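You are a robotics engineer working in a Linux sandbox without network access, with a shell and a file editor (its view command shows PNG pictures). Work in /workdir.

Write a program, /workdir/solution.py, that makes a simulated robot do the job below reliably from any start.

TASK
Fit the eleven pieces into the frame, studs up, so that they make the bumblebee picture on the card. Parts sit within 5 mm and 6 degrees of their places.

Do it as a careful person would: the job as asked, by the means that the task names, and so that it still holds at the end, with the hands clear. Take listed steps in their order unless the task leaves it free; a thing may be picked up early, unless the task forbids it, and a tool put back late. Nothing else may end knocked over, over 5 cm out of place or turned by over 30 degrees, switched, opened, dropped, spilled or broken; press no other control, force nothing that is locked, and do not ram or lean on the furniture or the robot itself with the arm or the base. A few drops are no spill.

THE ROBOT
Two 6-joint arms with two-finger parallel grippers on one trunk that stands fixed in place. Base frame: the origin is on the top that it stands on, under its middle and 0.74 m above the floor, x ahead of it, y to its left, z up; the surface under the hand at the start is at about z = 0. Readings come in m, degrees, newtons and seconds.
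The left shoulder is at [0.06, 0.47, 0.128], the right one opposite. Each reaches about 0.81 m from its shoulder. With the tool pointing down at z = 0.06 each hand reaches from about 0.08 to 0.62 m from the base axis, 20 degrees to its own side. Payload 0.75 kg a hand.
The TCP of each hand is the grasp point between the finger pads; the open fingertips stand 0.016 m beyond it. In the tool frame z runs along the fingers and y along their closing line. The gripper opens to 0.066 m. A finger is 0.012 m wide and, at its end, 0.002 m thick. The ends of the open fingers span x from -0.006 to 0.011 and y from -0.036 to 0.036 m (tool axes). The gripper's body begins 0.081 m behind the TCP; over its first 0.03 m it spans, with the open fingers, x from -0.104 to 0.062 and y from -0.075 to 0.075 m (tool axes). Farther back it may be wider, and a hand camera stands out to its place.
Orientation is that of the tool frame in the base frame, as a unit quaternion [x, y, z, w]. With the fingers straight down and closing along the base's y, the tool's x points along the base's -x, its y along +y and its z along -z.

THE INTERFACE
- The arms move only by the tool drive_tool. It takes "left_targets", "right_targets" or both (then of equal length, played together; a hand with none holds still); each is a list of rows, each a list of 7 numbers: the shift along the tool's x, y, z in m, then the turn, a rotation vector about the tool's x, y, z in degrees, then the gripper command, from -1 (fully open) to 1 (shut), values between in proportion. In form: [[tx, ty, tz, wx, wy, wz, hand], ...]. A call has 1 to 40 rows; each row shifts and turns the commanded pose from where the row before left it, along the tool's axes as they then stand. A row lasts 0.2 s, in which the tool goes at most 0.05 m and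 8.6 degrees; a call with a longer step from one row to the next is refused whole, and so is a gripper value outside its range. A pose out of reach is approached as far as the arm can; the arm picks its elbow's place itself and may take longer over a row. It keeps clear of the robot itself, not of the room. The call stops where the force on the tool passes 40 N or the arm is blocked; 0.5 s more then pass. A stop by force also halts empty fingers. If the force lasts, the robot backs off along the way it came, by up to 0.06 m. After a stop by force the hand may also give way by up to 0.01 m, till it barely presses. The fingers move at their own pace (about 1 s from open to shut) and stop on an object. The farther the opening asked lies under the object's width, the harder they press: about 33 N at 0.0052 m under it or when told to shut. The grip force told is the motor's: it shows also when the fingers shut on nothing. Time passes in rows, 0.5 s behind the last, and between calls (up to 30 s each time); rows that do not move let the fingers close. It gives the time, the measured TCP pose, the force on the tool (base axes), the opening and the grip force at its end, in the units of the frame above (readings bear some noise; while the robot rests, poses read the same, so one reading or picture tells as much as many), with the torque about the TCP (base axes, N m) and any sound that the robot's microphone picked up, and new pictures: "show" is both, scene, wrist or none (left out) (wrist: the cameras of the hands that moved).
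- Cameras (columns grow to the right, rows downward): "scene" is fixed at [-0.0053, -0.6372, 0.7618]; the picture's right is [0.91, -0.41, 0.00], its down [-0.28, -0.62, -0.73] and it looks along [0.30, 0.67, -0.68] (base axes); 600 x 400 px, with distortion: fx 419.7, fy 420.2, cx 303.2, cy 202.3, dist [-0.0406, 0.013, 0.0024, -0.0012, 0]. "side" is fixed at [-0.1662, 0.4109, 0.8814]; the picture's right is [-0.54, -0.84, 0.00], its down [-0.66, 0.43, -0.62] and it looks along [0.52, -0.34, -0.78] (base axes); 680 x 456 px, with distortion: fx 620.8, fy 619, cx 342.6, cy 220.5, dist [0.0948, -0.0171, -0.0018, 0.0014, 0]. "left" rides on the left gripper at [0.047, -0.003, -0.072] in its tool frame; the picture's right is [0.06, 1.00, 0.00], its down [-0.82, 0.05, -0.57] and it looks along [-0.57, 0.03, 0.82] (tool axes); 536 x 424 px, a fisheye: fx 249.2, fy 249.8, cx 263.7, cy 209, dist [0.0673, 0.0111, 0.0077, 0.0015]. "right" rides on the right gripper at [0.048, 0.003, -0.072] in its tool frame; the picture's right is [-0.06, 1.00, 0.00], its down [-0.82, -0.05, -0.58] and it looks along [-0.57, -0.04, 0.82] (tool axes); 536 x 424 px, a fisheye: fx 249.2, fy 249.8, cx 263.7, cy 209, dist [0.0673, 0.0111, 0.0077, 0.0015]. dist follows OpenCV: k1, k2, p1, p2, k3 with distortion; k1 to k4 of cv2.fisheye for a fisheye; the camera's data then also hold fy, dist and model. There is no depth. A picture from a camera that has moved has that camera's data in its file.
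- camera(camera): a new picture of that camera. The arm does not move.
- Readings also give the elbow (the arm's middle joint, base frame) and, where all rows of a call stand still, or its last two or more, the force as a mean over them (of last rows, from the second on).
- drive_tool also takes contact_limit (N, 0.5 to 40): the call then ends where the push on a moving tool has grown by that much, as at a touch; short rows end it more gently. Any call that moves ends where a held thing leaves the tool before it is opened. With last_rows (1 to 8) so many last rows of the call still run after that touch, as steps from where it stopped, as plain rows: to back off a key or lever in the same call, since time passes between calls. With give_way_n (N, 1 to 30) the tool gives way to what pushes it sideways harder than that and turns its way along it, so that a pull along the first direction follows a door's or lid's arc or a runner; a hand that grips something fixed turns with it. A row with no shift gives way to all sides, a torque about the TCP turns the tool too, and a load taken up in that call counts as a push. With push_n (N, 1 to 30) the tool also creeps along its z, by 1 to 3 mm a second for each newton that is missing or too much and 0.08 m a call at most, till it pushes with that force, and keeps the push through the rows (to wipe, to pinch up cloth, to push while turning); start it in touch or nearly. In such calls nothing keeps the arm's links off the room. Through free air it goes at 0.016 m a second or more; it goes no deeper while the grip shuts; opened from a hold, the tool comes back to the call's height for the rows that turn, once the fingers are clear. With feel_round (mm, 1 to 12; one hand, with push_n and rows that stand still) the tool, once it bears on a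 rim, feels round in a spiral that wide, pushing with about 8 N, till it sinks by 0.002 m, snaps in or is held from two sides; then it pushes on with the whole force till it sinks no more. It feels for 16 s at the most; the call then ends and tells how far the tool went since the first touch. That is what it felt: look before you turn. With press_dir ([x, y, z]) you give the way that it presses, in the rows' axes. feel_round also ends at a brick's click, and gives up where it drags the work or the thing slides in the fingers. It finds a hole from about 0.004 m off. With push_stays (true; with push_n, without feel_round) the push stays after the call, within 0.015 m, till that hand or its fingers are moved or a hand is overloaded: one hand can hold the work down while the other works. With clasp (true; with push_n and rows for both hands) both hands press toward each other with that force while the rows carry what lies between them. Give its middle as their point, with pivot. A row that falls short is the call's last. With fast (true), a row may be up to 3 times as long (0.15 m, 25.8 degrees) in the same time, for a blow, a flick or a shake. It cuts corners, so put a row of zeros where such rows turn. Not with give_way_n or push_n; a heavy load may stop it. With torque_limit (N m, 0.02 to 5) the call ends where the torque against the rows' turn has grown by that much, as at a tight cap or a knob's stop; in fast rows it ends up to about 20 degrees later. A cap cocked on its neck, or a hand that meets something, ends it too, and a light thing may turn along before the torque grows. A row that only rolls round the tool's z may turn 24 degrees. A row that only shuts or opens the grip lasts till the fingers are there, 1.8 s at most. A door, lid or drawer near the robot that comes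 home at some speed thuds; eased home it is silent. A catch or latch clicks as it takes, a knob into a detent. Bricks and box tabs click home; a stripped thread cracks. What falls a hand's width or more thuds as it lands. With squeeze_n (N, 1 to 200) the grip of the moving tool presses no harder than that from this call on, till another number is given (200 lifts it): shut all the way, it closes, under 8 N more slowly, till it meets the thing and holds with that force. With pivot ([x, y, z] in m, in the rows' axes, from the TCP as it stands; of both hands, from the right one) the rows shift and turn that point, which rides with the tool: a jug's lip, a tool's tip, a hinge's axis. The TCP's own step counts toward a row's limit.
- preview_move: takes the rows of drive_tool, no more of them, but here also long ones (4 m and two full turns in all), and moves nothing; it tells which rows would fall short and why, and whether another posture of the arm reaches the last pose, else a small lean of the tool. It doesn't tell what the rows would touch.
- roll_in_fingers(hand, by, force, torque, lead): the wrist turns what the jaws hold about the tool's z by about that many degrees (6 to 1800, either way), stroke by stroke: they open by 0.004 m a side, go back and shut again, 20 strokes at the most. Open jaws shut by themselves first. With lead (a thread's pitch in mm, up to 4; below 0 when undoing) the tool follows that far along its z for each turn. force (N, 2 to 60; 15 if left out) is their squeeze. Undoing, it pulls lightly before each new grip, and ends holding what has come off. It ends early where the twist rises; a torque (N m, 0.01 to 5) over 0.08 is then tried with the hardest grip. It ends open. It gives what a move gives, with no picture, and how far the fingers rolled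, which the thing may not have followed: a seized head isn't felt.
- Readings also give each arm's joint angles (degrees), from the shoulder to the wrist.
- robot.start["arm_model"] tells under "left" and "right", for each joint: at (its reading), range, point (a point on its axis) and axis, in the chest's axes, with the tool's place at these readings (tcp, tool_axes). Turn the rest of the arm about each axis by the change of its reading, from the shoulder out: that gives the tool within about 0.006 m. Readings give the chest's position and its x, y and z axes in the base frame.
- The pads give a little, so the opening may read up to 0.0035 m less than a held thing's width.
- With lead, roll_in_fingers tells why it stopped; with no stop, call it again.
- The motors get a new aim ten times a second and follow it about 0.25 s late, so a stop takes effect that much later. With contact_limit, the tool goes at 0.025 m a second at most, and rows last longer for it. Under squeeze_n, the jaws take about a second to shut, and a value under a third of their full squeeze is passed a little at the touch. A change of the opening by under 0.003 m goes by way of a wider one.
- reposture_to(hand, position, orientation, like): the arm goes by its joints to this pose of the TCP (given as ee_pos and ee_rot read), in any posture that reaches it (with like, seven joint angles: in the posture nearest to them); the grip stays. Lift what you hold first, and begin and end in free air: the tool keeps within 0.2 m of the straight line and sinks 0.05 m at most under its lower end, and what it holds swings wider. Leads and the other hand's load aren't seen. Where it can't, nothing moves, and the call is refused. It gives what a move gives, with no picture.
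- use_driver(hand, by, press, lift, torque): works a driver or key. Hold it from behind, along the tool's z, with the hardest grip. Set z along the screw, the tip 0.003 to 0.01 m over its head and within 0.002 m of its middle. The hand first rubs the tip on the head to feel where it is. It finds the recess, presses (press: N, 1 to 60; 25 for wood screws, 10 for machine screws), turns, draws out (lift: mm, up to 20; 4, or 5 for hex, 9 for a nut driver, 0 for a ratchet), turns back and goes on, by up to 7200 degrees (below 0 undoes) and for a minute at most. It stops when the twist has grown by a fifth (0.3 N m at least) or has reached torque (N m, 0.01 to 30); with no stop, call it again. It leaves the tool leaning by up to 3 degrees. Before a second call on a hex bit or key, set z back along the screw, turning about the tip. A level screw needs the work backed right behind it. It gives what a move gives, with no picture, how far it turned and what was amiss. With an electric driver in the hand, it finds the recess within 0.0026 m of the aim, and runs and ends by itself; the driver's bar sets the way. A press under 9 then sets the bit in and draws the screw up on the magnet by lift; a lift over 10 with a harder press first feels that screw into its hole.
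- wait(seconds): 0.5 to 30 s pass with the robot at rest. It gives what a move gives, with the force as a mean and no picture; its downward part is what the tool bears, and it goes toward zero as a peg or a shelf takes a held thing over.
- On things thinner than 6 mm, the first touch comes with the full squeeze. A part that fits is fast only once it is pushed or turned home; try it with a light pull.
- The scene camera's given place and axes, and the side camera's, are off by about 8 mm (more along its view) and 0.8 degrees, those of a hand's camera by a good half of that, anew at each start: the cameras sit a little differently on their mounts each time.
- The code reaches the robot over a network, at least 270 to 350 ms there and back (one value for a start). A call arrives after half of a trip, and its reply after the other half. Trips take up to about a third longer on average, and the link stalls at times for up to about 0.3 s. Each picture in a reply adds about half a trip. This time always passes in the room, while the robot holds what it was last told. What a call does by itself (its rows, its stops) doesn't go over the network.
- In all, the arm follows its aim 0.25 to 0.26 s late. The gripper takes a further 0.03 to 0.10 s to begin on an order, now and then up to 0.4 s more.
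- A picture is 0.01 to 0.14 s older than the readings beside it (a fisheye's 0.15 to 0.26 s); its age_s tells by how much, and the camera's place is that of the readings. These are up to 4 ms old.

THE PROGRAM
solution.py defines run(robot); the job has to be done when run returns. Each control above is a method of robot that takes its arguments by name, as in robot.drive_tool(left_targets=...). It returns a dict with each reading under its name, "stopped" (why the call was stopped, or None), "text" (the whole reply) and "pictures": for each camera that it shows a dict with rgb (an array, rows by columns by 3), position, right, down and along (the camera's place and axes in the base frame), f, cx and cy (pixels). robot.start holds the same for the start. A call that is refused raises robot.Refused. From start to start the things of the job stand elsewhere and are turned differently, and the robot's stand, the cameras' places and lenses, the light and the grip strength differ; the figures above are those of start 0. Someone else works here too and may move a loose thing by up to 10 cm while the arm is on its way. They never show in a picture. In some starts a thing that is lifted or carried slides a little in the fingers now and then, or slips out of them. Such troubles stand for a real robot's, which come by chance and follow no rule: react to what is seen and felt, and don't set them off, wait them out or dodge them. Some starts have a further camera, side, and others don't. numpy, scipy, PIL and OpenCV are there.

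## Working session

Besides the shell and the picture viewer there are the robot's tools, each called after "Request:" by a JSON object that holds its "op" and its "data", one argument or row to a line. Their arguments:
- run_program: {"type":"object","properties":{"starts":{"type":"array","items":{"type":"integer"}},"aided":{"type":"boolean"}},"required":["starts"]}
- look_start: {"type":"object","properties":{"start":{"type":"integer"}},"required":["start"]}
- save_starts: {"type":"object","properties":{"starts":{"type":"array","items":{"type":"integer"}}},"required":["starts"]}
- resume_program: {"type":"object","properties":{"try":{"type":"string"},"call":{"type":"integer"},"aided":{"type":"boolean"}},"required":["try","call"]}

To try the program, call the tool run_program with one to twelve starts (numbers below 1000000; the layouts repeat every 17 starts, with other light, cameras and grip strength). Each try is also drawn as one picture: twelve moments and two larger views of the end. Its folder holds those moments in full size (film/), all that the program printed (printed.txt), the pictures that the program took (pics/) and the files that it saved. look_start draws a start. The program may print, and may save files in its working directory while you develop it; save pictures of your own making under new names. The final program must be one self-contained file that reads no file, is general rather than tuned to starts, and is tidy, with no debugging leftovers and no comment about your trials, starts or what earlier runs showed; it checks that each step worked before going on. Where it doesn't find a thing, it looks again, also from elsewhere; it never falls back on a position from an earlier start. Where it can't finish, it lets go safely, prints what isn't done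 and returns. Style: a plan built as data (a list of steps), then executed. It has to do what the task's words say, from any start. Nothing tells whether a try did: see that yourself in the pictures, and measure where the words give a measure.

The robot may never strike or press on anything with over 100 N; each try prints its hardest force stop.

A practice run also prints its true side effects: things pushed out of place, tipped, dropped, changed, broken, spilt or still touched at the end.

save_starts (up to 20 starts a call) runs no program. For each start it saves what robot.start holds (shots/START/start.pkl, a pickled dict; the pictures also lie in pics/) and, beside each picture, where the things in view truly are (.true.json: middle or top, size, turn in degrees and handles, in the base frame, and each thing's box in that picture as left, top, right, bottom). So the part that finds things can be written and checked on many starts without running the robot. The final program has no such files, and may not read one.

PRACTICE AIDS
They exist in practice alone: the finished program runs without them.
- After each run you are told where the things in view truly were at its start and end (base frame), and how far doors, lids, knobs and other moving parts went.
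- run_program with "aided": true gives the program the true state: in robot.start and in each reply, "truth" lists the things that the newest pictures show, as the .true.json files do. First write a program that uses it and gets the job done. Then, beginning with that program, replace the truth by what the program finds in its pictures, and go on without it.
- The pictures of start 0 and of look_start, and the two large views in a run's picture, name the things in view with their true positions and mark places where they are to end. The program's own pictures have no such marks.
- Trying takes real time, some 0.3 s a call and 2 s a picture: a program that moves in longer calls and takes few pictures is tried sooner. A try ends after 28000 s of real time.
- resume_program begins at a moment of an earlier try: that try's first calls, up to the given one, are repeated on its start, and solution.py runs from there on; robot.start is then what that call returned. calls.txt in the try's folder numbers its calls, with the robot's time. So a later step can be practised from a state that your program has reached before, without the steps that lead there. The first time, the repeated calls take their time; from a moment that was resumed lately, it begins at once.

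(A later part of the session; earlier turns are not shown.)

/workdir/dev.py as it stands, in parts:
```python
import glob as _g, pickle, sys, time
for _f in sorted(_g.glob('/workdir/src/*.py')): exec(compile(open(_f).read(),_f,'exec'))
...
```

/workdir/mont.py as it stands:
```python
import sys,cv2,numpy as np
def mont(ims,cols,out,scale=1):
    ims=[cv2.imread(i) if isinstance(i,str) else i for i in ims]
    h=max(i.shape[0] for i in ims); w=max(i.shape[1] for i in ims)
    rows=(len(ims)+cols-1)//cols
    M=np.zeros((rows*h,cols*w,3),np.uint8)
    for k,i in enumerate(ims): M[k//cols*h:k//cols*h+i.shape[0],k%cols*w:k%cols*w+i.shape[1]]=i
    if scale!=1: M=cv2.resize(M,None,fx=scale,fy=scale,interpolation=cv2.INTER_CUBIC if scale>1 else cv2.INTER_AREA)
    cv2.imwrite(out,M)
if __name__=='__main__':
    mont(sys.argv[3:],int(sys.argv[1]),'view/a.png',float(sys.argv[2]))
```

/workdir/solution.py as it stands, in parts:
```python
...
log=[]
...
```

Request:
{"op": "run_program", "data": {
  "starts": [10,5,8,13,14,9],
  "aided": true
}}

```text
start 10: the program ran to its end; ended at 287 s after 144 calls; force stops 0; side effects: none; picture: runs/008_start10/film.png
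truly, at the start (base frame, m): mosaic frame middle [0.307, 0.061, 0.018], turned -96.0 degrees; hooked mosaic piece middle [0.45, 0.38, 0.018], turned 0.0 degrees; chunky mosaic piece middle [0.073, -0.25, 0.009], turned 149.0 degrees; square mosaic piece middle [0.235, 0.289, 0.018], turned -85.0 degrees; large corner mosaic piece middle [0.655, -0.242, 0.009], turned 106.0 degrees; long stepped mosaic piece middle [0.24, -0.265, 0.018], turned -90.0 degrees; pronged mosaic piece middle [0.345, 0.245, 0.018], turned 180.0 degrees; straight mosaic piece middle [0.463, 0.042, 0.018], turned -63.0 degrees; short stepped mosaic piece middle [0.338, -0.235, 0.018], turned 138.0 degrees; small corner mosaic piece middle [0.461, 0.267, 0.018], turned -23.0 degrees; branched mosaic piece middle [0.556, 0.389, 0.009], turned 74.0 degrees; notched mosaic piece middle [0.363, 0.378, 0.018], turned 133.0 degrees; grey project board middle [0.345, 0.055, 0.007], turned -90.0 degrees
truly, at the end (base frame, m): mosaic frame middle [0.307, 0.061, 0.018], turned -96.0 degrees; hooked mosaic piece middle [0.45, 0.38, 0.018], turned 0.0 degrees; chunky mosaic piece middle [0.073, -0.25, 0.009], turned 149.0 degrees; square mosaic piece middle [0.235, 0.289, 0.018], turned -85.0 degrees; large corner mosaic piece middle [0.655, -0.242, 0.009], turned 106.0 degrees; long stepped mosaic piece middle [0.24, -0.265, 0.018], turned -90.0 degrees; pronged mosaic piece middle [0.345, 0.245, 0.018], turned 180.0 degrees; straight mosaic piece middle [0.463, 0.042, 0.018], turned -63.0 degrees; short stepped mosaic piece middle [0.338, -0.235, 0.018], turned 138.0 degrees; small corner mosaic piece middle [0.461, 0.267, 0.018], turned -23.0 degrees; branched mosaic piece middle [0.556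, 0.389, 0.009], turned 74.0 degrees; notched mosaic piece middle [0.363, 0.378, 0.018], turned 133.0 degrees; red t-shirt middle [0.315, 0.749, 0.024], its own corners (two of the hem, then the upper outer ends) [[0.345, 0.756, 0.001], [0.323, 0.768, 0.001], [0.266, 0.725, 0.001], [0.331, 0.829, 0.007]], the middle of its top edge [0.316, 0.688, 0.01], 23% lying open; teal t-shirt middle [0.072, 0.758, 0.028], its own corners (two of the hem, then the upper outer ends) [[0.037, 0.796, 0.002], [0.097, 0.783, 0.002], [0.114, 0.823, 0.011], [0.006, 0.736, 0.001]], the middle of its top edge [0.098, 0.702, 0.015], 20% lying open

start 5: the program ran to its end; ended at 282 s after 141 calls; force stops 0; side effects: none; picture: runs/008_start5/film.png
truly, at the start (base frame, m): mosaic frame middle [0.281, -0.004, 0.018], turned -1.0 degrees; hooked mosaic piece middle [0.327, 0.254, 0.018], turned 62.0 degrees; chunky mosaic piece middle [0.124, -0.202, 0.018], turned 53.0 degrees; square mosaic piece middle [0.155, 0.194, 0.018], turned -126.0 degrees; large corner mosaic piece middle [0.167, -0.303, 0.018], turned -68.0 degrees; long stepped mosaic piece middle [0.543, -0.301, 0.009], turned 43.0 degrees; pronged mosaic piece middle [0.244, 0.189, 0.018], turned 179.0 degrees; straight mosaic piece middle [0.318, -0.206, 0.018], turned -114.0 degrees; short stepped mosaic piece middle [0.231, -0.208, 0.018], turned 0.0 degrees; small corner mosaic piece middle [0.364, 0.155, 0.018], turned 126.0 degrees; branched mosaic piece middle [0.231, 0.296, 0.018], turned -65.0 degrees; notched mosaic piece middle [0.142, 0.326, 0.018], turned 89.0 degrees; picture card middle [0.53, 0.005, 0.133], turned -90.0 degrees; grey project board middle [0.24, -0.001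, 0.007], turned -91.0 degrees
truly, at the end (base frame, m): mosaic frame middle [0.281, -0.004, 0.018], turned -1.0 degrees; hooked mosaic piece middle [0.327, 0.254, 0.018], turned 62.0 degrees; chunky mosaic piece middle [0.124, -0.202, 0.018], turned 53.0 degrees; square mosaic piece middle [0.155, 0.194, 0.018], turned -126.0 degrees; large corner mosaic piece middle [0.167, -0.303, 0.018], turned -68.0 degrees; long stepped mosaic piece middle [0.543, -0.301, 0.009], turned 43.0 degrees; pronged mosaic piece middle [0.244, 0.189, 0.018], turned 179.0 degrees; straight mosaic piece middle [0.318, -0.206, 0.018], turned -114.0 degrees; short stepped mosaic piece middle [0.231, -0.208, 0.018], turned 0.0 degrees; small corner mosaic piece middle [0.364, 0.155, 0.018], turned 126.0 degrees; branched mosaic piece middle [0.231, 0.296, 0.018], turned -65.0 degrees; notched mosaic piece middle [0.142, 0.326, 0.018], turned 89.0 degrees; red t-shirt middle [0.215, 0.699, 0.024], its own corners (two of the hem, then the upper outer ends) [[0.245, 0.706, 0.001], [0.223, 0.718, 0.001], [0.166, 0.676, 0.001], [0.231, 0.779, 0.007]], the middle of its top edge [0.216, 0.638, 0.01], 23% lying open; teal t-shirt middle [-0.028, 0.708, 0.028], its own corners (two of the hem, then the upper outer ends) [[-0.063, 0.746, 0.002], [-0.003, 0.733, 0.002], [0.013, 0.773, 0.011], [-0.094, 0.686, 0.001]], the middle of its top edge [-0.002, 0.652, 0.015], 20% lying open

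start 8: the program ran to its end; ended at 271 s after 137 calls; force stops 0; side effects: none; picture: runs/008_start8/film.png
truly, at the start (base frame, m): mosaic frame middle [0.304, 0.01, 0.018], turned 167.0 degrees; hooked mosaic piece middle [0.383, 0.295, 0.018], turned -114.0 degrees; chunky mosaic piece middle [0.047, -0.141, 0.009], turned 40.0 degrees; square mosaic piece middle [0.108, -0.045, 0.009], turned -6.0 degrees; large corner mosaic piece middle [0.489, -0.416, 0.009], turned 118.0 degrees; long stepped mosaic piece middle [0.1, -0.328, 0.009], turned -136.0 degrees; pronged mosaic piece middle [0.18, 0.242, 0.018], turned -80.0 degrees; straight mosaic piece middle [0.243, -0.156, 0.018], turned 11.0 degrees; short stepped mosaic piece middle [0.299, -0.297, 0.018], turned -94.0 degrees; small corner mosaic piece middle [0.4, 0.19, 0.018], turned 0.0 degrees; branched mosaic piece middle [0.28, 0.342, 0.018], turned -67.0 degrees; notched mosaic piece middle [0.073, 0.281, 0.009], turned 5.0 degrees; grey project board middle [0.295, 0.005, 0.007], turned -90.0 degrees; picture card middle [0.58, 0.005, 0.133], turned -90.0 degrees
truly, at the end (base frame, m): mosaic frame middle [0.304, 0.01, 0.018], turned 167.0 degrees; hooked mosaic piece middle [0.383, 0.295, 0.018], turned -114.0 degrees; chunky mosaic piece middle [0.047, -0.141, 0.009], turned 40.0 degrees; square mosaic piece middle [0.108, -0.045, 0.009], turned -6.0 degrees; large corner mosaic piece middle [0.489, -0.416, 0.009], turned 118.0 degrees; long stepped mosaic piece middle [0.1, -0.328, 0.009], turned -136.0 degrees; pronged mosaic piece middle [0.18, 0.242, 0.018], turned -80.0 degrees; straight mosaic piece middle [0.243, -0.156, 0.018], turned 11.0 degrees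; short stepped mosaic piece middle [0.299, -0.297, 0.018], turned -94.0 degrees; small corner mosaic piece middle [0.4, 0.19, 0.018], turned 0.0 degrees; branched mosaic piece middle [0.28, 0.342, 0.018], turned -67.0 degrees; notched mosaic piece middle [0.073, 0.281, 0.009], turned 5.0 degrees; red t-shirt middle [0.265, 0.699, 0.024], its own corners (two of the hem, then the upper outer ends) [[0.295, 0.706, 0.001], [0.273, 0.718, 0.001], [0.216, 0.675, 0.001], [0.281, 0.779, 0.007]], the middle of its top edge [0.266, 0.638, 0.01], 23% lying open; teal t-shirt middle [0.022, 0.708, 0.028], its own corners (two of the hem, then the upper outer ends) [[-0.013, 0.746, 0.002], [0.047, 0.733, 0.002], [0.064, 0.773, 0.011], [-0.044, 0.686, 0.001]], the middle of its top edge [0.048, 0.652, 0.015], 20% lying open

start 13: the program ran to its end; ended at 283 s after 152 calls; force stops 0; side effects: none; picture: runs/008_start13/film.png
truly, at the start (base frame, m): mosaic frame middle [0.328, -0.006, 0.018], turned 82.0 degrees; hooked mosaic piece middle [0.414, 0.18, 0.018], turned 6.0 degrees; chunky mosaic piece middle [0.09, -0.158, 0.009], turned 34.0 degrees; square mosaic piece middle [0.107, 0.22, 0.009], turned 147.0 degrees; large corner mosaic piece middle [0.462, -0.484, 0.009], turned 94.0 degrees; long stepped mosaic piece middle [0.43, -0.303, 0.018], turned 134.0 degrees; pronged mosaic piece middle [0.266, 0.187, 0.018], turned -60.0 degrees; straight mosaic piece middle [0.249, -0.205, 0.018], turned -152.0 degrees; short stepped mosaic piece middle [0.312, -0.336, 0.018], turned 140.0 degrees; small corner mosaic piece middle [0.519, 0.428, 0.009], turned -80.0 degrees; branched mosaic piece middle [0.36, 0.285, 0.018], turned -5.0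 degrees; notched mosaic piece middle [0.232, 0.3, 0.018], turned -61.0 degrees; grey project board middle [0.345, 0.005, 0.007], turned -90.0 degrees; picture card middle [0.624, 0.005, 0.133], turned -89.0 degrees; red t-shirt middle [0.315, 0.699, 0.024], its own corners (two of the hem, then the upper outer ends) [[0.345, 0.706, 0.001], [0.323, 0.718, 0.001], [0.266, 0.676, 0.001], [0.331, 0.779, 0.007]], the middle of its top edge [0.316, 0.638, 0.01], 23% lying open
truly, at the end (base frame, m): mosaic frame middle [0.328, -0.006, 0.018], turned 82.0 degrees; hooked mosaic piece middle [0.414, 0.18, 0.018], turned 6.0 degrees; chunky mosaic piece middle [0.09, -0.158, 0.009], turned 34.0 degrees; square mosaic piece middle [0.107, 0.22, 0.009], turned 147.0 degrees; large corner mosaic piece middle [0.462, -0.484, 0.009], turned 94.0 degrees; long stepped mosaic piece middle [0.43, -0.303, 0.018], turned 134.0 degrees; pronged mosaic piece middle [0.266, 0.187, 0.018], turned -60.0 degrees; straight mosaic piece middle [0.249, -0.205, 0.018], turned -152.0 degrees; short stepped mosaic piece middle [0.312, -0.336, 0.018], turned 140.0 degrees; small corner mosaic piece middle [0.519, 0.428, 0.009], turned -80.0 degrees; branched mosaic piece middle [0.36, 0.285, 0.018], turned -5.0 degrees; notched mosaic piece middle [0.254, 0.336, 0.018], turned -61.0 degrees; red t-shirt middle [0.315, 0.699, 0.024], its own corners (two of the hem, then the upper outer ends) [[0.345, 0.706, 0.001], [0.323, 0.718, 0.001], [0.266, 0.676, 0.001], [0.331, 0.779, 0.007]], the middle of its top edge [0.316, 0.638, 0.01], 23% lying open; teal t-shirt middle [0.072, 0.708, 0.028], its own corners (two of the hem, then the upper outer ends) [[0.037, 0.747, 0.002], [0.097, 0.733, 0.002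], [0.113, 0.773, 0.011], [0.006, 0.686, 0.001]], the middle of its top edge [0.098, 0.652, 0.015], 20% lying open

start 14: the program ran to its end; ended at 260 s after 137 calls; force stops 0; side effects: none; picture: runs/008_start14/film.png
truly, at the start (base frame, m): mosaic frame middle [0.404, 0.034, 0.018], turned -88.0 degrees; hooked mosaic piece middle [0.506, 0.461, 0.009], turned 123.0 degrees; chunky mosaic piece middle [0.126, -0.186, 0.009], turned -153.0 degrees; square mosaic piece middle [0.454, 0.35, 0.018], turned 62.0 degrees; large corner mosaic piece middle [0.386, -0.311, 0.018], turned -124.0 degrees; long stepped mosaic piece middle [0.599, -0.34, 0.009], turned -133.0 degrees; pronged mosaic piece middle [0.351, 0.332, 0.018], turned -11.0 degrees; straight mosaic piece middle [0.452, -0.129, 0.018], turned -151.0 degrees; short stepped mosaic piece middle [0.241, -0.325, 0.018], turned 8.0 degrees; small corner mosaic piece middle [0.248, 0.082, 0.018], turned 179.0 degrees; branched mosaic piece middle [0.241, 0.25, 0.018], turned -171.0 degrees; notched mosaic piece middle [0.24, 0.33, 0.018], turned 90.0 degrees; grey project board middle [0.345, 0.005, 0.007], turned -90.0 degrees
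truly, at the end (base frame, m): mosaic frame middle [0.404, 0.034, 0.018], turned -88.0 degrees; hooked mosaic piece middle [0.506, 0.461, 0.009], turned 123.0 degrees; chunky mosaic piece middle [0.126, -0.186, 0.009], turned -153.0 degrees; square mosaic piece middle [0.454, 0.35, 0.018], turned 62.0 degrees; large corner mosaic piece middle [0.39, -0.222, 0.018], turned -126.0 degrees; long stepped mosaic piece middle [0.599, -0.34, 0.009], turned -133.0 degrees; pronged mosaic piece middle [0.351, 0.332, 0.018], turned -11.0 degrees; straight mosaic piece middle [0.452, -0.129, 0.018], turned -151.0 degrees; short stepped mosaic piece middle [0.241, -0.325, 0.018], turned 8.0 degrees; small corner mosaic piece middle [0.248, 0.082, 0.018], turned 179.0 degrees; branched mosaic piece middle [0.241, 0.25, 0.018], turned -171.0 degrees; notched mosaic piece middle [0.24, 0.33, 0.018], turned 90.0 degrees; red t-shirt middle [0.315, 0.699, 0.024], its own corners (two of the hem, then the upper outer ends) [[0.345, 0.706, 0.001], [0.323, 0.718, 0.001], [0.266, 0.675, 0.001], [0.331, 0.779, 0.007]], the middle of its top edge [0.316, 0.638, 0.01], 23% lying open; teal t-shirt middle [0.072, 0.708, 0.028], its own corners (two of the hem, then the upper outer ends) [[0.037, 0.746, 0.002], [0.097, 0.733, 0.002], [0.114, 0.773, 0.011], [0.006, 0.686, 0.001]], the middle of its top edge [0.098, 0.652, 0.015], 20% lying open

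start 9: the program ran to its end; ended at 296 s after 150 calls; force stops 0; side effects: none; picture: runs/008_start9/film.png
truly, at the start (base frame, m): mosaic frame middle [0.315, 0.005, 0.018], turned -90.0 degrees; hooked mosaic piece middle [0.317, 0.325, 0.018], turned 15.0 degrees; chunky mosaic piece middle [0.271, -0.161, 0.018], turned 91.0 degrees; square mosaic piece middle [0.174, 0.208, 0.018], turned -126.0 degrees; large corner mosaic piece middle [0.395, -0.32, 0.018], turned -90.0 degrees; long stepped mosaic piece middle [0.029, -0.157, 0.009], turned 64.0 degrees; pronged mosaic piece middle [0.326, 0.188, 0.018], turned 143.0 degrees; straight mosaic piece middle [0.382, -0.205, 0.018], turned 64.0 degrees; short stepped mosaic piece middle [0.277, -0.275, 0.018], turned -91.0 degrees; small corner mosaic piece middle [0.42, 0.27, 0.018], turned -167.0 degrees; branched mosaic piece middle [0.173, 0.066, 0.018], turned -78.0 degrees; notched mosaic piece middle [0.204, 0.296, 0.018], turned 174.0 degrees; red t-shirt middle [0.265, 0.699, 0.024], its own corners (two of the hem, then the upper outer ends) [[0.295, 0.706, 0.001], [0.273, 0.718, 0.001], [0.216, 0.675, 0.001], [0.281, 0.779, 0.007]], the middle of its top edge [0.266, 0.638, 0.01], 23% lying open
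truly, at the end (base frame, m): mosaic frame middle [0.315, 0.005, 0.018], turned -90.0 degrees; hooked mosaic piece middle [0.317, 0.325, 0.018], turned 15.0 degrees; chunky mosaic piece middle [0.271, -0.161, 0.018], turned 91.0 degrees; square mosaic piece middle [0.174, 0.208, 0.018], turned -126.0 degrees; large corner mosaic piece middle [0.395, -0.32, 0.018], turned -90.0 degrees; long stepped mosaic piece middle [0.029, -0.157, 0.009], turned 64.0 degrees; pronged mosaic piece middle [0.326, 0.188, 0.018], turned 143.0 degrees; straight mosaic piece middle [0.382, -0.205, 0.018], turned 64.0 degrees; short stepped mosaic piece middle [0.277, -0.275, 0.018], turned -91.0 degrees; small corner mosaic piece middle [0.42, 0.27, 0.018], turned -167.0 degrees; branched mosaic piece middle [0.173, 0.066, 0.018], turned -78.0 degrees; notched mosaic piece middle [0.204, 0.296, 0.018], turned 174.0 degrees; red t-shirt middle [0.265, 0.699, 0.024], its own corners (two of the hem, then the upper outer ends) [[0.295, 0.706, 0.001], [0.273, 0.718, 0.001], [0.216, 0.675, 0.001], [0.281, 0.779, 0.007]], the middle of its top edge [0.266, 0.638, 0.01], 23% lying open; teal t-shirt middle [0.022, 0.708, 0.028], its own corners (two of the hem, then the upper outer ends) [[-0.013, 0.746, 0.002], [0.047, 0.733, 0.002], [0.064, 0.773, 0.011], [-0.044, 0.686, 0.001]], the middle of its top edge [0.048, 0.652, 0.015], 20% lying open
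```

View /workdir/view/a.png

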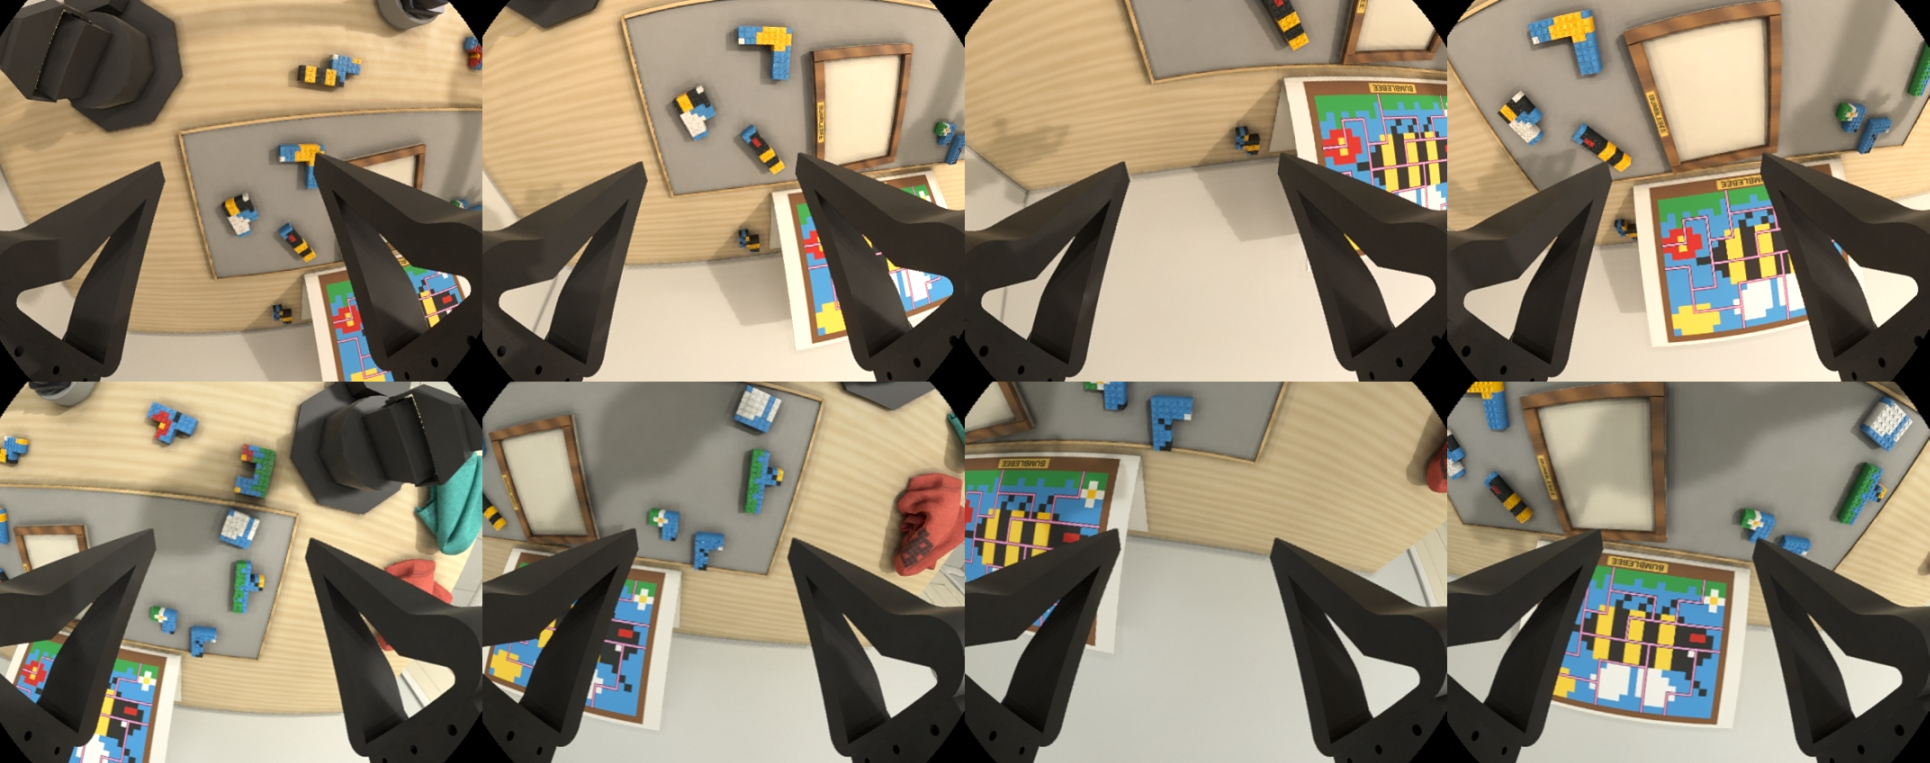

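```bash
cd /workdir
cat > t6.py <<'E'
from dev import *
L=[]
for f in sorted(_g.glob('runs/008*/log.pkl')):
    L+=[dict(e,f=f) for e in pickle.load(open(f,'rb')) if e['tag']=='shift']
ch=np.array([e['change'] for e in L])/DEG; got=np.array([e['after']-e['before'] for e in L])/DEG; lag=np.array([e['after']-e['c1'] for e in L])/DEG
print(len(L))
for j in range(6):
    print('joint',j)
    m=ch[:,j]==0; print('  idle n',m.sum(),'rms %.3f max %.3f'%(got[m,j].std(),np.abs(got[m,j]).max()) if m.sum() else '')
    for lo,hi in ((1e-6,.15),(.15,.25),(.25,.4),(.4,.6),(.6,1),(1,2),(2,30)):
      for sg in (1,-1):
        m=(ch[:,j]*sg>lo)&(ch[:,j]*sg<=hi)
        if m.sum()>2:
            e=(got-ch)[m,j]*sg; print('  %+d %.2f-%.2f n %3d over mean %.3f std %.3f stuck %.2f'%(sg,lo,hi,m.sum(),e.mean(),e.std(),(np.abs(got[m,j])<.04).mean()), np.percentile(e,[5,25,50,75,95]))
for e in L[:24]: print(e['change']/DEG,(e['after']-e['before'])/DEG,(e['after']-e['c1'])/DEG)
E
python3 t6.py
```

```text
Traceback (most recent call last):
  File "/workdir/t6.py", line 3, in <module>
    for f in sorted(_g.glob('runs/008*/log.pkl')):
                    ^^
NameError: name '_g' is not defined
```

```bash
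cd /workdir; sed -i 's/^import glob as _g, pickle/import glob, glob as _g, pickle/' dev.py; sed -i 's/_g.glob/glob.glob/' t6.py; python3 t6.py
```

```text
469
joint 0
  idle n 360 rms 0.049 max 0.290
  +1 0.00-0.15 n  28 over mean 0.024 std 0.131 stuck 0.43 [-0.13 -0.08 -0.04  0.11  0.26]
  -1 0.00-0.15 n  35 over mean 0.022 std 0.138 stuck 0.37 [-0.11 -0.09 -0.02  0.09  0.22]
  +1 0.15-0.25 n   8 over mean 0.030 std 0.193 stuck 0.25 [-0.15 -0.12 -0.07  0.15  0.35]
  -1 0.15-0.25 n  18 over mean -0.034 std 0.118 stuck 0.22 [-0.22 -0.09 -0.02  0.01  0.15]
  +1 0.25-0.40 n   5 over mean -0.053 std 0.146 stuck 0.00 [-0.21 -0.2  -0.08  0.09  0.13]
  -1 0.25-0.40 n   8 over mean -0.065 std 0.138 stuck 0.00 [-0.24 -0.19 -0.06  0.04  0.12]
  +1 0.40-0.60 n   3 over mean -0.159 std 0.141 stuck 0.00 [-0.33 -0.22 -0.07 -0.06 -0.05]
joint 1
  idle n 241 rms 0.026 max 0.104
  +1 0.15-0.25 n  32 over mean 0.014 std 0.139 stuck 0.06 [-0.19 -0.09  0.01  0.11  0.26]
  -1 0.15-0.25 n  31 over mean 0.034 std 0.150 stuck 0.06 [-0.2  -0.07  0.03  0.15  0.27]
  +1 0.25-0.40 n  12 over mean -0.006 std 0.084 stuck 0.00 [-0.12 -0.06 -0.01  0.03  0.14]
  -1 0.25-0.40 n  14 over mean 0.011 std 0.146 stuck 0.00 [-0.19 -0.07 -0.03  0.07  0.26]
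  +1 0.40-0.60 n  11 over mean -0.010 std 0.173 stuck 0.00 [-0.23 -0.13 -0.03  0.12  0.25]
  -1 0.40-0.60 n   3 over mean -0.073 std 0.147 stuck 0.00 [-0.22 -0.17 -0.11  0.01  0.1 ]
  +1 0.60-1.00 n  27 over mean -0.061 std 0.146 stuck 0.00 [-0.27 -0.15 -0.07  0.02  0.2 ]
  -1 0.60-1.00 n   9 over mean 0.012 std 0.116 stuck 0.00 [-0.13 -0.06 -0.02  0.1   0.19]
  +1 1.00-2.00 n  13 over mean -0.022 std 0.189 stuck 0.00 [-0.28 -0.15  0.01  0.03  0.28]
  -1 1.00-2.00 n  34 over mean -0.048 std 0.171 stuck 0.00 [-0.3  -0.17 -0.06  0.05  0.29]
  +1 2.00-30.00 n  41 over mean 0.101 std 0.210 stuck 0.00 [-0.23 -0.03  0.07  0.25  0.43]
joint 2
  idle n 425 rms 0.049 max 0.237
  +1 2.00-30.00 n  44 over mean 0.026 std 0.250 stuck 0.00 [-0.33 -0.14 -0.01  0.18  0.5 ]
joint 3
  idle n 269 rms 0.073 max 0.250
  +1 0.15-0.25 n  67 over mean 0.015 std 0.167 stuck 0.27 [-0.19 -0.13  0.    0.15  0.31]
  -1 0.15-0.25 n  72 over mean 0.023 std 0.159 stuck 0.19 [-0.19 -0.11  0.01  0.11  0.3 ]
  +1 0.25-0.40 n  24 over mean -0.077 std 0.192 stuck 0.29 [-0.33 -0.27 -0.1   0.08  0.23]
  -1 0.25-0.40 n  17 over mean 0.002 std 0.172 stuck 0.06 [-0.29 -0.07 -0.02  0.16  0.25]
  +1 0.40-0.60 n   5 over mean -0.088 std 0.194 stuck 0.20 [-0.37 -0.09 -0.05 -0.02  0.12]
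  -1 0.40-0.60 n   8 over mean -0.085 std 0.202 stuck 0.12 [-0.41 -0.17 -0.04  0.04  0.16]
joint 4
  idle n 120 rms 0.104 max 0.356
  +1 0.15-0.25 n  90 over mean 0.003 std 0.190 stuck 0.23 [-0.21 -0.15 -0.05  0.08  0.38]
  -1 0.15-0.25 n  80 over mean 0.047 std 0.190 stuck 0.16 [-0.2  -0.09  0.01  0.18  0.39]
  +1 0.25-0.40 n  48 over mean 0.035 std 0.219 stuck 0.06 [-0.32 -0.11  0.    0.19  0.41]
  -1 0.25-0.40 n  44 over mean 0.020 std 0.230 stuck 0.11 [-0.38 -0.16  0.07  0.22  0.3 ]
  +1 0.40-0.60 n  28 over mean 0.114 std 0.208 stuck 0.00 [-0.18 -0.02  0.1   0.23  0.47]
  -1 0.40-0.60 n  11 over mean -0.102 std 0.328 stuck 0.09 [-0.5  -0.42 -0.17  0.17  0.35]
  -1 2.00-30.00 n  44 over mean -0.033 std 0.251 stuck 0.00 [-0.39 -0.21 -0.01  0.17  0.33]
joint 5
  idle n 178 rms 0.128 max 0.486
  +1 0.15-0.25 n  82 over mean 0.068 std 0.221 stuck 0.20 [-0.18 -0.12  0.01  0.22  0.48]
  -1 0.15-0.25 n  93 over mean 0.031 std 0.202 stuck 0.20 [-0.24 -0.15  0.01  0.16  0.36]
  +1 0.25-0.40 n  27 over mean -0.022 std 0.211 stuck 0.11 [-0.3  -0.17 -0.02  0.06  0.42]
  -1 0.25-0.40 n  45 over mean -0.050 std 0.216 stuck 0.18 [-0.35 -0.27 -0.04  0.11  0.35]
  +1 0.40-0.60 n  15 over mean -0.096 std 0.265 stuck 0.13 [-0.44 -0.32 -0.14  0.13  0.29]
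  -1 0.40-0.60 n  20 over mean -0.092 std 0.270 stuck 0.15 [-0.4  -0.28 -0.14  0.    0.28]
  +1 0.60-1.00 n   4 over mean 0.019 std 0.160 stuck 0.00 [-0.2  -0.07  0.06  0.15  0.17]
[ 0.    1.96  5.73  0.   -7.72  0.43] [-0.01  2.31  5.58 -0.02 -7.32  0.59] [-0.01  0.47 -0.15 -0.02  0.53 -0.04]
[ 0.   -0.28  0.    0.   -0.21 -0.17] [ 0.02 -0.4   0.05 -0.01 -0.42 -0.26] [ 0.02  2.    0.41 -0.01  0.24  0.03]
[0.   0.   0.   0.   0.19 0.16] [-0.01 -0.04 -0.   -0.03  0.58 -0.  ] [-0.01  1.19  0.36 -0.03  0.1  -0.24]
[ 0.    0.    0.    0.   -0.38  0.16] [ 0.01  0.02 -0.1  -0.02  0.08  0.01] [ 0.01  1.25  0.26 -0.02  0.83 -0.29]
[ 0.    0.71  0.    0.   -0.55  0.16] [ 0.    0.75 -0.    0.02 -0.87  0.49] [0.   0.49 0.36 0.02 0.21 0.15]
[ 0.    0.    0.    0.    0.3  -0.36] [-0.    0.    0.01 -0.02 -0.   -0.39] [-0.    1.25  0.38 -0.02 -0.29  0.06]
[0.   0.   0.   0.   0.29 0.  ] [-0.01 -0.01 -0.07  0.04  0.69 -0.01] [-0.01  1.24  0.3   0.04  0.26 -0.02]
[ 0.   0.   0.   0.  -0.3  0. ] [ 0.   -0.02 -0.02 -0.03 -0.1   0.  ] [ 0.    1.23  0.35 -0.03  0.63 -0.01]
[ 0.  -0.8  0.   0.   0.   0. ] [-0.   -0.74 -0.05 -0.02  0.01  0.08] [-0.    2.07  0.32 -0.02  0.26  0.06]
[0.   0.   0.   0.   0.16 0.  ] [ 0.02 -0.02 -0.03 -0.06  0.1   0.02] [ 0.02  1.25  0.33 -0.06 -0.05  0.01]
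[-0.1   3.33  6.13  0.   -9.35  0.  ] [-0.13  3.46  6.2  -0.01 -9.65  0.2 ] [ 0.17  0.19 -0.05 -0.01  0.19  0.19]
[ 0.   -0.24  0.    0.    0.2  -0.28] [ 0.15  0.02  0.   -0.09  0.24 -0.01] [ 0.15  1.11  0.41 -0.09 -0.05  0.35]
[-0.1  -0.27  0.    0.    0.   -0.16] [ 0.04 -0.17 -0.03 -0.01 -0.01  0.02] [ 0.31  1.19  0.38 -0.01  0.08  0.42]
[-0.1   0.    0.    0.    0.   -0.16] [-0.   -0.02 -0.01 -0.   -0.11 -0.  ] [ 0.33  0.66  0.4  -0.   -0.02  0.47]
[-0.1   1.03  0.    0.   -0.19 -0.16] [-0.19  0.88 -0.01  0.   -0.52 -0.24] [ 0.17  0.06  0.4   0.   -0.09  0.28]
[0.1  0.   0.   0.   0.39 0.16] [ 0.3  -0.02 -0.   -0.03  0.29  0.31] [-0.02  0.61  0.4  -0.03 -0.18 -0.14]
[-0.19  0.24  0.    0.    0.   -0.16] [-0.18  0.12 -0.01  0.07 -0.11 -0.27] [ 0.22 -0.    0.39  0.07 -0.13  0.22]
[0.  0.  0.  0.  0.2 0. ] [ 0.   -0.    0.02 -0.02  0.16  0.01] [ 0.06  0.59  0.42 -0.02 -0.17  0.06]
[ 0.   -1.61  0.    0.    0.5   0.16] [ 0.1  -1.53 -0.01 -0.05  0.34  0.59] [ 0.15  1.18  0.39 -0.05 -0.31  0.23]
[-0.1   0.    0.    0.    0.16 -0.5 ] [-0.24 -0.04  0.01  0.06  0.22 -0.29] [ 0.08  0.56  0.41  0.06 -0.14  0.48]
[ 0.1   0.    0.    0.    0.   -0.29] [ 0.01 -0.01 -0.01  0.13  0.01 -0.5 ] [-0.18  0.6   0.4   0.13 -0.05  0.1 ]
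[ 0.    4.01  4.67  0.   -8.24  0.45] [-0.02  4.1   4.54  0.05 -7.88  0.45] [ 0.01  0.35 -0.19  0.05  0.43 -0.04]
[ 0.    0.    0.    0.   -0.19  0.  ] [ 0.01  0.03  0.02  0.01 -0.19  0.  ] [0.04 1.08 0.36 0.01 0.34 0.12]
[ 0.    0.    0.   -0.16  0.    0.  ] [ 0.06 -0.07 -0.03 -0.49 -0.01  0.39] [ 0.09  0.99  0.31 -0.13  0.11  0.5 ]
```

```bash
cd /workdir; cat > t7.py <<'E'
import pickle,numpy as np
np.set_printoptions(precision=2,suppress=True,linewidth=220)
D=np.pi/180
log=pickle.load(open('runs/006_start6/log.pkl','rb'))
for j in (0,3,4):
    L=[e for e in log if e['tag']=='step%d'%j]; q=np.array([e['q'][j] for e in L])/D; c=np.array([e['qc'][j] for e in L])/D; print(j,q-c[0]+.05); print(' lag',q-c)
L=[e for e in log if e['tag']=='step4']
print((np.array([e['q'] for e in L])-L[0]['q']).T/D)
for s in ('left','right'):
    Q=np.array([e['q'] for e in log if e['side']==s and e['tag'][:4]!='step'])/D
    P=1/np.linspace(.5,25,5000)
    for j in range(6):
        A=np.abs(np.exp(2j*np.pi*Q[:,j][None]/P[:,None]).mean(1)); k=A.argmax(); print(s,j,len(Q),'period %.3f amp %.2f'%(P[k],A[k]))
E
python3 t7.py
```

```text
0 [-0.14 -0.13  0.03  0.04  0.06  0.06  0.19  0.2   0.2   0.32  0.33  0.34  0.34  0.34  0.34  0.35  0.35  0.35  0.35  0.34  0.34  0.34  0.33  0.17  0.09  0.09 -0.03 -0.04 -0.12 -0.21 -0.23 -0.23 -0.34 -0.34 -0.44 -0.44]
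 lag [-0.19 -0.23 -0.12 -0.16 -0.19 -0.24 -0.16 -0.2  -0.25 -0.18 -0.22 -0.26 -0.21 -0.16 -0.11 -0.05 -0.    0.05  0.1   0.14  0.19  0.24  0.28  0.17  0.14  0.19  0.12  0.16  0.13  0.09  0.12  0.17  0.11  0.16  0.11  0.16]
3 [0.54 0.52 0.51 0.51 0.49 0.49 0.49 0.5  0.59 0.59 0.59 0.59 0.59 0.59 0.6  0.6  0.6  0.62 0.62 0.63 0.6  0.63 0.63 0.41 0.37 0.37 0.37 0.3  0.3  0.3  0.3  0.29 0.3  0.27 0.08 0.08]
 lag [ 0.49  0.42  0.36  0.31  0.24  0.19  0.14  0.1   0.14  0.09  0.04 -0.01  0.04  0.09  0.15  0.2   0.25  0.32  0.37  0.43  0.45  0.53  0.58  0.41  0.42  0.47  0.52  0.5   0.55  0.6   0.65  0.69  0.75  0.77  0.63  0.68]
4 [0.47 0.48 0.5  0.5  0.5  0.5  0.5  0.5  0.49 0.49 0.49 0.5  0.5  0.53 0.53 0.54 0.58 0.58 0.58 0.59 0.6  0.6  0.27 0.27 0.27 0.27 0.27 0.26 0.27 0.26 0.07 0.07 0.07 0.07 0.07 0.07]
 lag [ 0.42  0.38  0.35  0.3   0.25  0.2   0.15  0.1   0.04 -0.01 -0.06 -0.1  -0.05  0.03  0.08  0.14  0.23  0.28  0.33  0.39  0.45  0.5   0.22  0.27  0.32  0.37  0.42  0.46  0.52  0.56  0.42  0.47  0.52  0.57  0.62  0.67]
[[ 0.    0.01  0.02  0.02  0.02  0.02  0.02  0.04  0.04  0.05  0.05  0.05  0.03  0.03  0.03  0.04  0.05  0.05  0.05  0.05  0.06  0.06  0.05  0.06  0.06  0.07  0.09  0.08  0.08  0.09  0.1   0.1   0.08  0.08  0.08  0.08]
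 [ 0.   -0.    0.02  0.02  0.03  0.02  0.02  0.03  0.01  0.02  0.02  0.01 -0.    0.02  0.01  0.    0.02  0.02  0.02  0.01  0.    0.   -0.    0.    0.   -0.    0.    0.01 -0.    0.    0.01  0.01  0.02  0.02  0.02  0.02]
 [ 0.   -0.01 -0.05 -0.05 -0.05 -0.04 -0.04 -0.04  0.01  0.03  0.05  0.05  0.09  0.06  0.05  0.06  0.02  0.02  0.02  0.03  0.02  0.02  0.    0.01  0.01  0.02  0.01  0.01  0.   -0.    0.01  0.01  0.01  0.01  0.01  0.01]
 [ 0.    0.    0.01  0.01  0.01  0.01  0.01  0.01 -0.01 -0.01 -0.01 -0.01  0.07  0.07  0.07  0.07  0.07  0.07  0.07  0.07  0.08  0.08  0.18  0.19  0.19  0.19  0.17  0.17  0.17  0.17  0.21  0.21  0.26  0.26  0.26  0.26]
 [ 0.    0.    0.03  0.03  0.02  0.03  0.03  0.02  0.02  0.01  0.02  0.02  0.02  0.05  0.06  0.06  0.11  0.11  0.11  0.12  0.12  0.12 -0.21 -0.21 -0.21 -0.2  -0.21 -0.21 -0.21 -0.21 -0.4  -0.4  -0.41 -0.41 -0.41 -0.41]
 [ 0.    0.    0.01  0.01  0.01  0.01  0.01  0.01  0.02  0.02  0.02  0.02  0.01  0.01  0.01  0.01  0.01  0.01  0.01  0.01  0.02  0.02  0.    0.01  0.01  0.01  0.02  0.02  0.02  0.02  0.02  0.02  0.01  0.01  0.01  0.01]]
left 0 56 period 1.925 amp 0.59
left 1 56 period 0.052 amp 0.39
left 2 56 period 1.981 amp 0.38
left 3 56 period 2.000 amp 0.48
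left 4 56 period 1.821 amp 0.44
left 5 56 period 1.925 amp 0.56
right 0 56 period 1.943 amp 0.58
right 1 56 period 0.060 amp 0.43
right 2 56 period 0.100 amp 0.43
right 3 56 period 2.000 amp 0.53
right 4 56 period 0.100 amp 0.54
right 5 56 period 0.100 amp 0.50
```

```bash
cd /workdir; cat > t8.py <<'E'
from dev import *
from scipy.optimize import minimize
S=[]
for f in sorted(glob.glob('runs/008*/log.pkl')):
    log=pickle.load(open(f,'rb'))
    for s in ('left','right'): S.append([e for e in log if e['tag']=='shift' and e['side']==s])
def feats(q):
    r=UPPER_ARM*np.sin(q[1]+UPPER_BEND)+FOREARM*np.sin(q[1]+q[2]); return r
# per-site means
for L in S[:6]:
    sites=[]; 
    for e in L:
        if not sites or np.abs(e['before']-sites[-1][-1]['after']).max()>.05: sites.append([])
        sites[-1].append(e)
    for st in sites:
        out=[]
        for j in range(6):
            a=[[(e['after']-e['c1'])[j]/DEG for e in st if e['change'][j]*sg>0 and (e['after']-e['before'])[j]*sg>.001] for sg in (1,-1)]
            out.append('%5.2f %5.2f'%tuple(np.mean(x) if x else np.nan for x in a))
        q=st[-1]['after']; print(st[0]['side'][0],'r%3d'%feats(q),'spin%5d'%(q[5]/DEG),'tilt%4d'%(180-(q[1]+q[2]+q[4])/DEG),' | '.join(out))
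    print()
def score(p,j):
    mid0,half0,ms,hs,dm,dh,site_m,site_h,R=p; tot=0;n=0;errs=[]
    for L in S:
        x=np.zeros(4); P=np.diag([dm,dh,site_m,site_h])**2; last=None
        for e in L:
            if last is not None and np.abs(e['before']-last).max()>.05:
                x[2:]=0; P[2:]=0; P[:,2:]=0; P[2,2]=site_m**2; P[3,3]=site_h**2
            last=e['after']; d=np.sign(e['change'][j])
            if d==0: continue
            ld=(feats(last)-400)/200
            h=np.array([1,-d,1,-d]); r=(e['after']-e['c1'])[j]/DEG-(mid0+ms*ld-d*(half0+hs*ld))-h@x; s=h@P@h+R*R
            tot+=r*r/s+np.log(s); errs.append(r); K=P@h/s; x+=K*r; P-=np.outer(K,h@P)
    score.e=np.std(errs); return tot
for j in range(6):
    r=minimize(score,[0,.2,0,0,.1,.1,.1,.05,.1],args=(j,),method='L-BFGS-B'); score(r.x,j); print(j,'mid half ms hs | dm dh site_m site_h R',r.x,'err %.3f'%score.e)
E
OMP_NUM_THREADS=1 python3 t8.py
```

```text
l r379 spin   96 tilt  13   nan   nan |  0.26  1.71 | -0.02   nan | -0.04  0.37 |  0.10  0.31 | -0.35  0.09
l r394 spin -139 tilt   0 -0.10   nan |  0.20  1.48 |  0.14   nan | -0.22  0.17 | -0.23  0.09 |  0.05 -0.00
l r254 spin  -49 tilt   0 -0.16  0.06 | -0.05  0.99 | -0.13   nan |   nan   nan |  0.00  0.29 | -0.33  0.07
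l r447 spin -108 tilt   0   nan   nan |  0.17  1.81 |  0.31   nan |  0.04  0.01 | -0.07  0.22 | -0.07  0.05

r r488 spin   97 tilt  12   nan   nan |  0.48  2.04 | -0.15   nan |   nan   nan |  0.11  0.40 |  0.05  0.05
r r267 spin -140 tilt   0 -0.02  0.16 |  0.09  1.18 | -0.05   nan |   nan   nan | -0.17  0.05 |  0.04  0.27
r r367 spin  -49 tilt   0   nan  0.36 |  0.27  1.45 | -0.19   nan | -0.24 -0.05 |  0.07  0.30 | -0.05  0.22

l r445 spin   97 tilt  13   nan   nan |  0.04  1.71 |  0.57   nan | -0.19  0.20 | -0.09  0.03 | -0.06  0.36
l r453 spin -139 tilt   0   nan   nan |  0.06  1.77 |  0.46   nan |   nan  0.14 | -0.29 -0.03 |  0.40  0.36
l r354 spin  -50 tilt   0   nan  0.54 |  0.10  1.46 |  0.32   nan | -0.40  0.18 | -0.10  0.08 |  0.49  0.48
l r240 spin -107 tilt   0 -0.01  0.39 | -0.17  0.92 |  0.25   nan |   nan   nan | -0.29 -0.09 |  0.13  0.51

r r436 spin   96 tilt  13   nan   nan |  0.10  1.63 |  0.41   nan | -0.09  0.04 | -0.08  0.19 | -0.18  0.12
r r396 spin -140 tilt   0 -0.08   nan | -0.17  1.21 |  0.57   nan | -0.04  0.02 |  0.02 -0.10 |  0.08 -0.04
r r408 spin  -50 tilt   0 -0.42   nan |  0.03  1.30 |  0.07   nan | -0.29  0.43 | -0.08  0.18 | -0.33  0.17
r r282 spin -108 tilt   0 -0.08  0.00 | -0.02  0.92 |  0.11   nan |   nan   nan | -0.06  0.08 | -0.15  0.23

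l r457 spin   97 tilt  12   nan   nan |  0.21  1.77 |  0.43   nan |  0.11  0.30 | -0.03 -0.08 | -0.17  0.06
l r409 spin -140 tilt   0   nan   nan |  0.24  1.58 |  0.06   nan | -0.11  0.13 | -0.04 -0.00 |  0.22  0.26
l r325 spin  -49 tilt   0   nan  0.28 |  0.10  1.30 | -0.04   nan | -0.08  0.12 | -0.05  0.26 |  0.07  0.13
l r281 spin -108 tilt   0 -0.10  0.28 |  0.01  1.05 |  0.15   nan |   nan   nan | -0.04 -0.05 |   nan  0.13

r r510 spin   97 tilt  12   nan   nan |  0.29  2.21 |  0.19   nan | -0.02  0.19 | -0.20  0.08 | -0.28  0.16
r r358 spin -140 tilt   0   nan   nan |  0.23  1.63 |  0.17   nan | -0.09  0.05 | -0.15 -0.11 | -0.26 -0.19
r r521 spin  -50 tilt   0   nan   nan |  0.31  2.25 |  0.34   nan |   nan   nan | -0.10 -0.19 | -0.28 -0.24

0 mid half ms hs | dm dh site_m site_h R [0.07 0.21 0.09 0.03 0.1  0.   0.06 0.04 0.1 ] err 0.124
1 mid half ms hs | dm dh site_m site_h R [ 0.88  0.72  0.53  0.31  0.15  0.02  0.06 -0.    0.11] err 0.132
2 mid half ms hs | dm dh site_m site_h R [ 0.17  0.03  0.11 -0.11  0.11  0.11  0.11  0.05  0.11] err 0.202
3 mid half ms hs | dm dh site_m site_h R [0.01 0.17 0.06 0.02 0.   0.   0.07 0.06 0.14] err 0.163
4 mid half ms hs | dm dh site_m site_h R [-0.    0.16  0.04 -0.02  0.13  0.04  0.06  0.03  0.18] err 0.199
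5 mid half ms hs | dm dh site_m site_h R [ 0.04  0.15  0.03 -0.03  0.15 -0.    0.09 -0.05 -0.18] err 0.204
```

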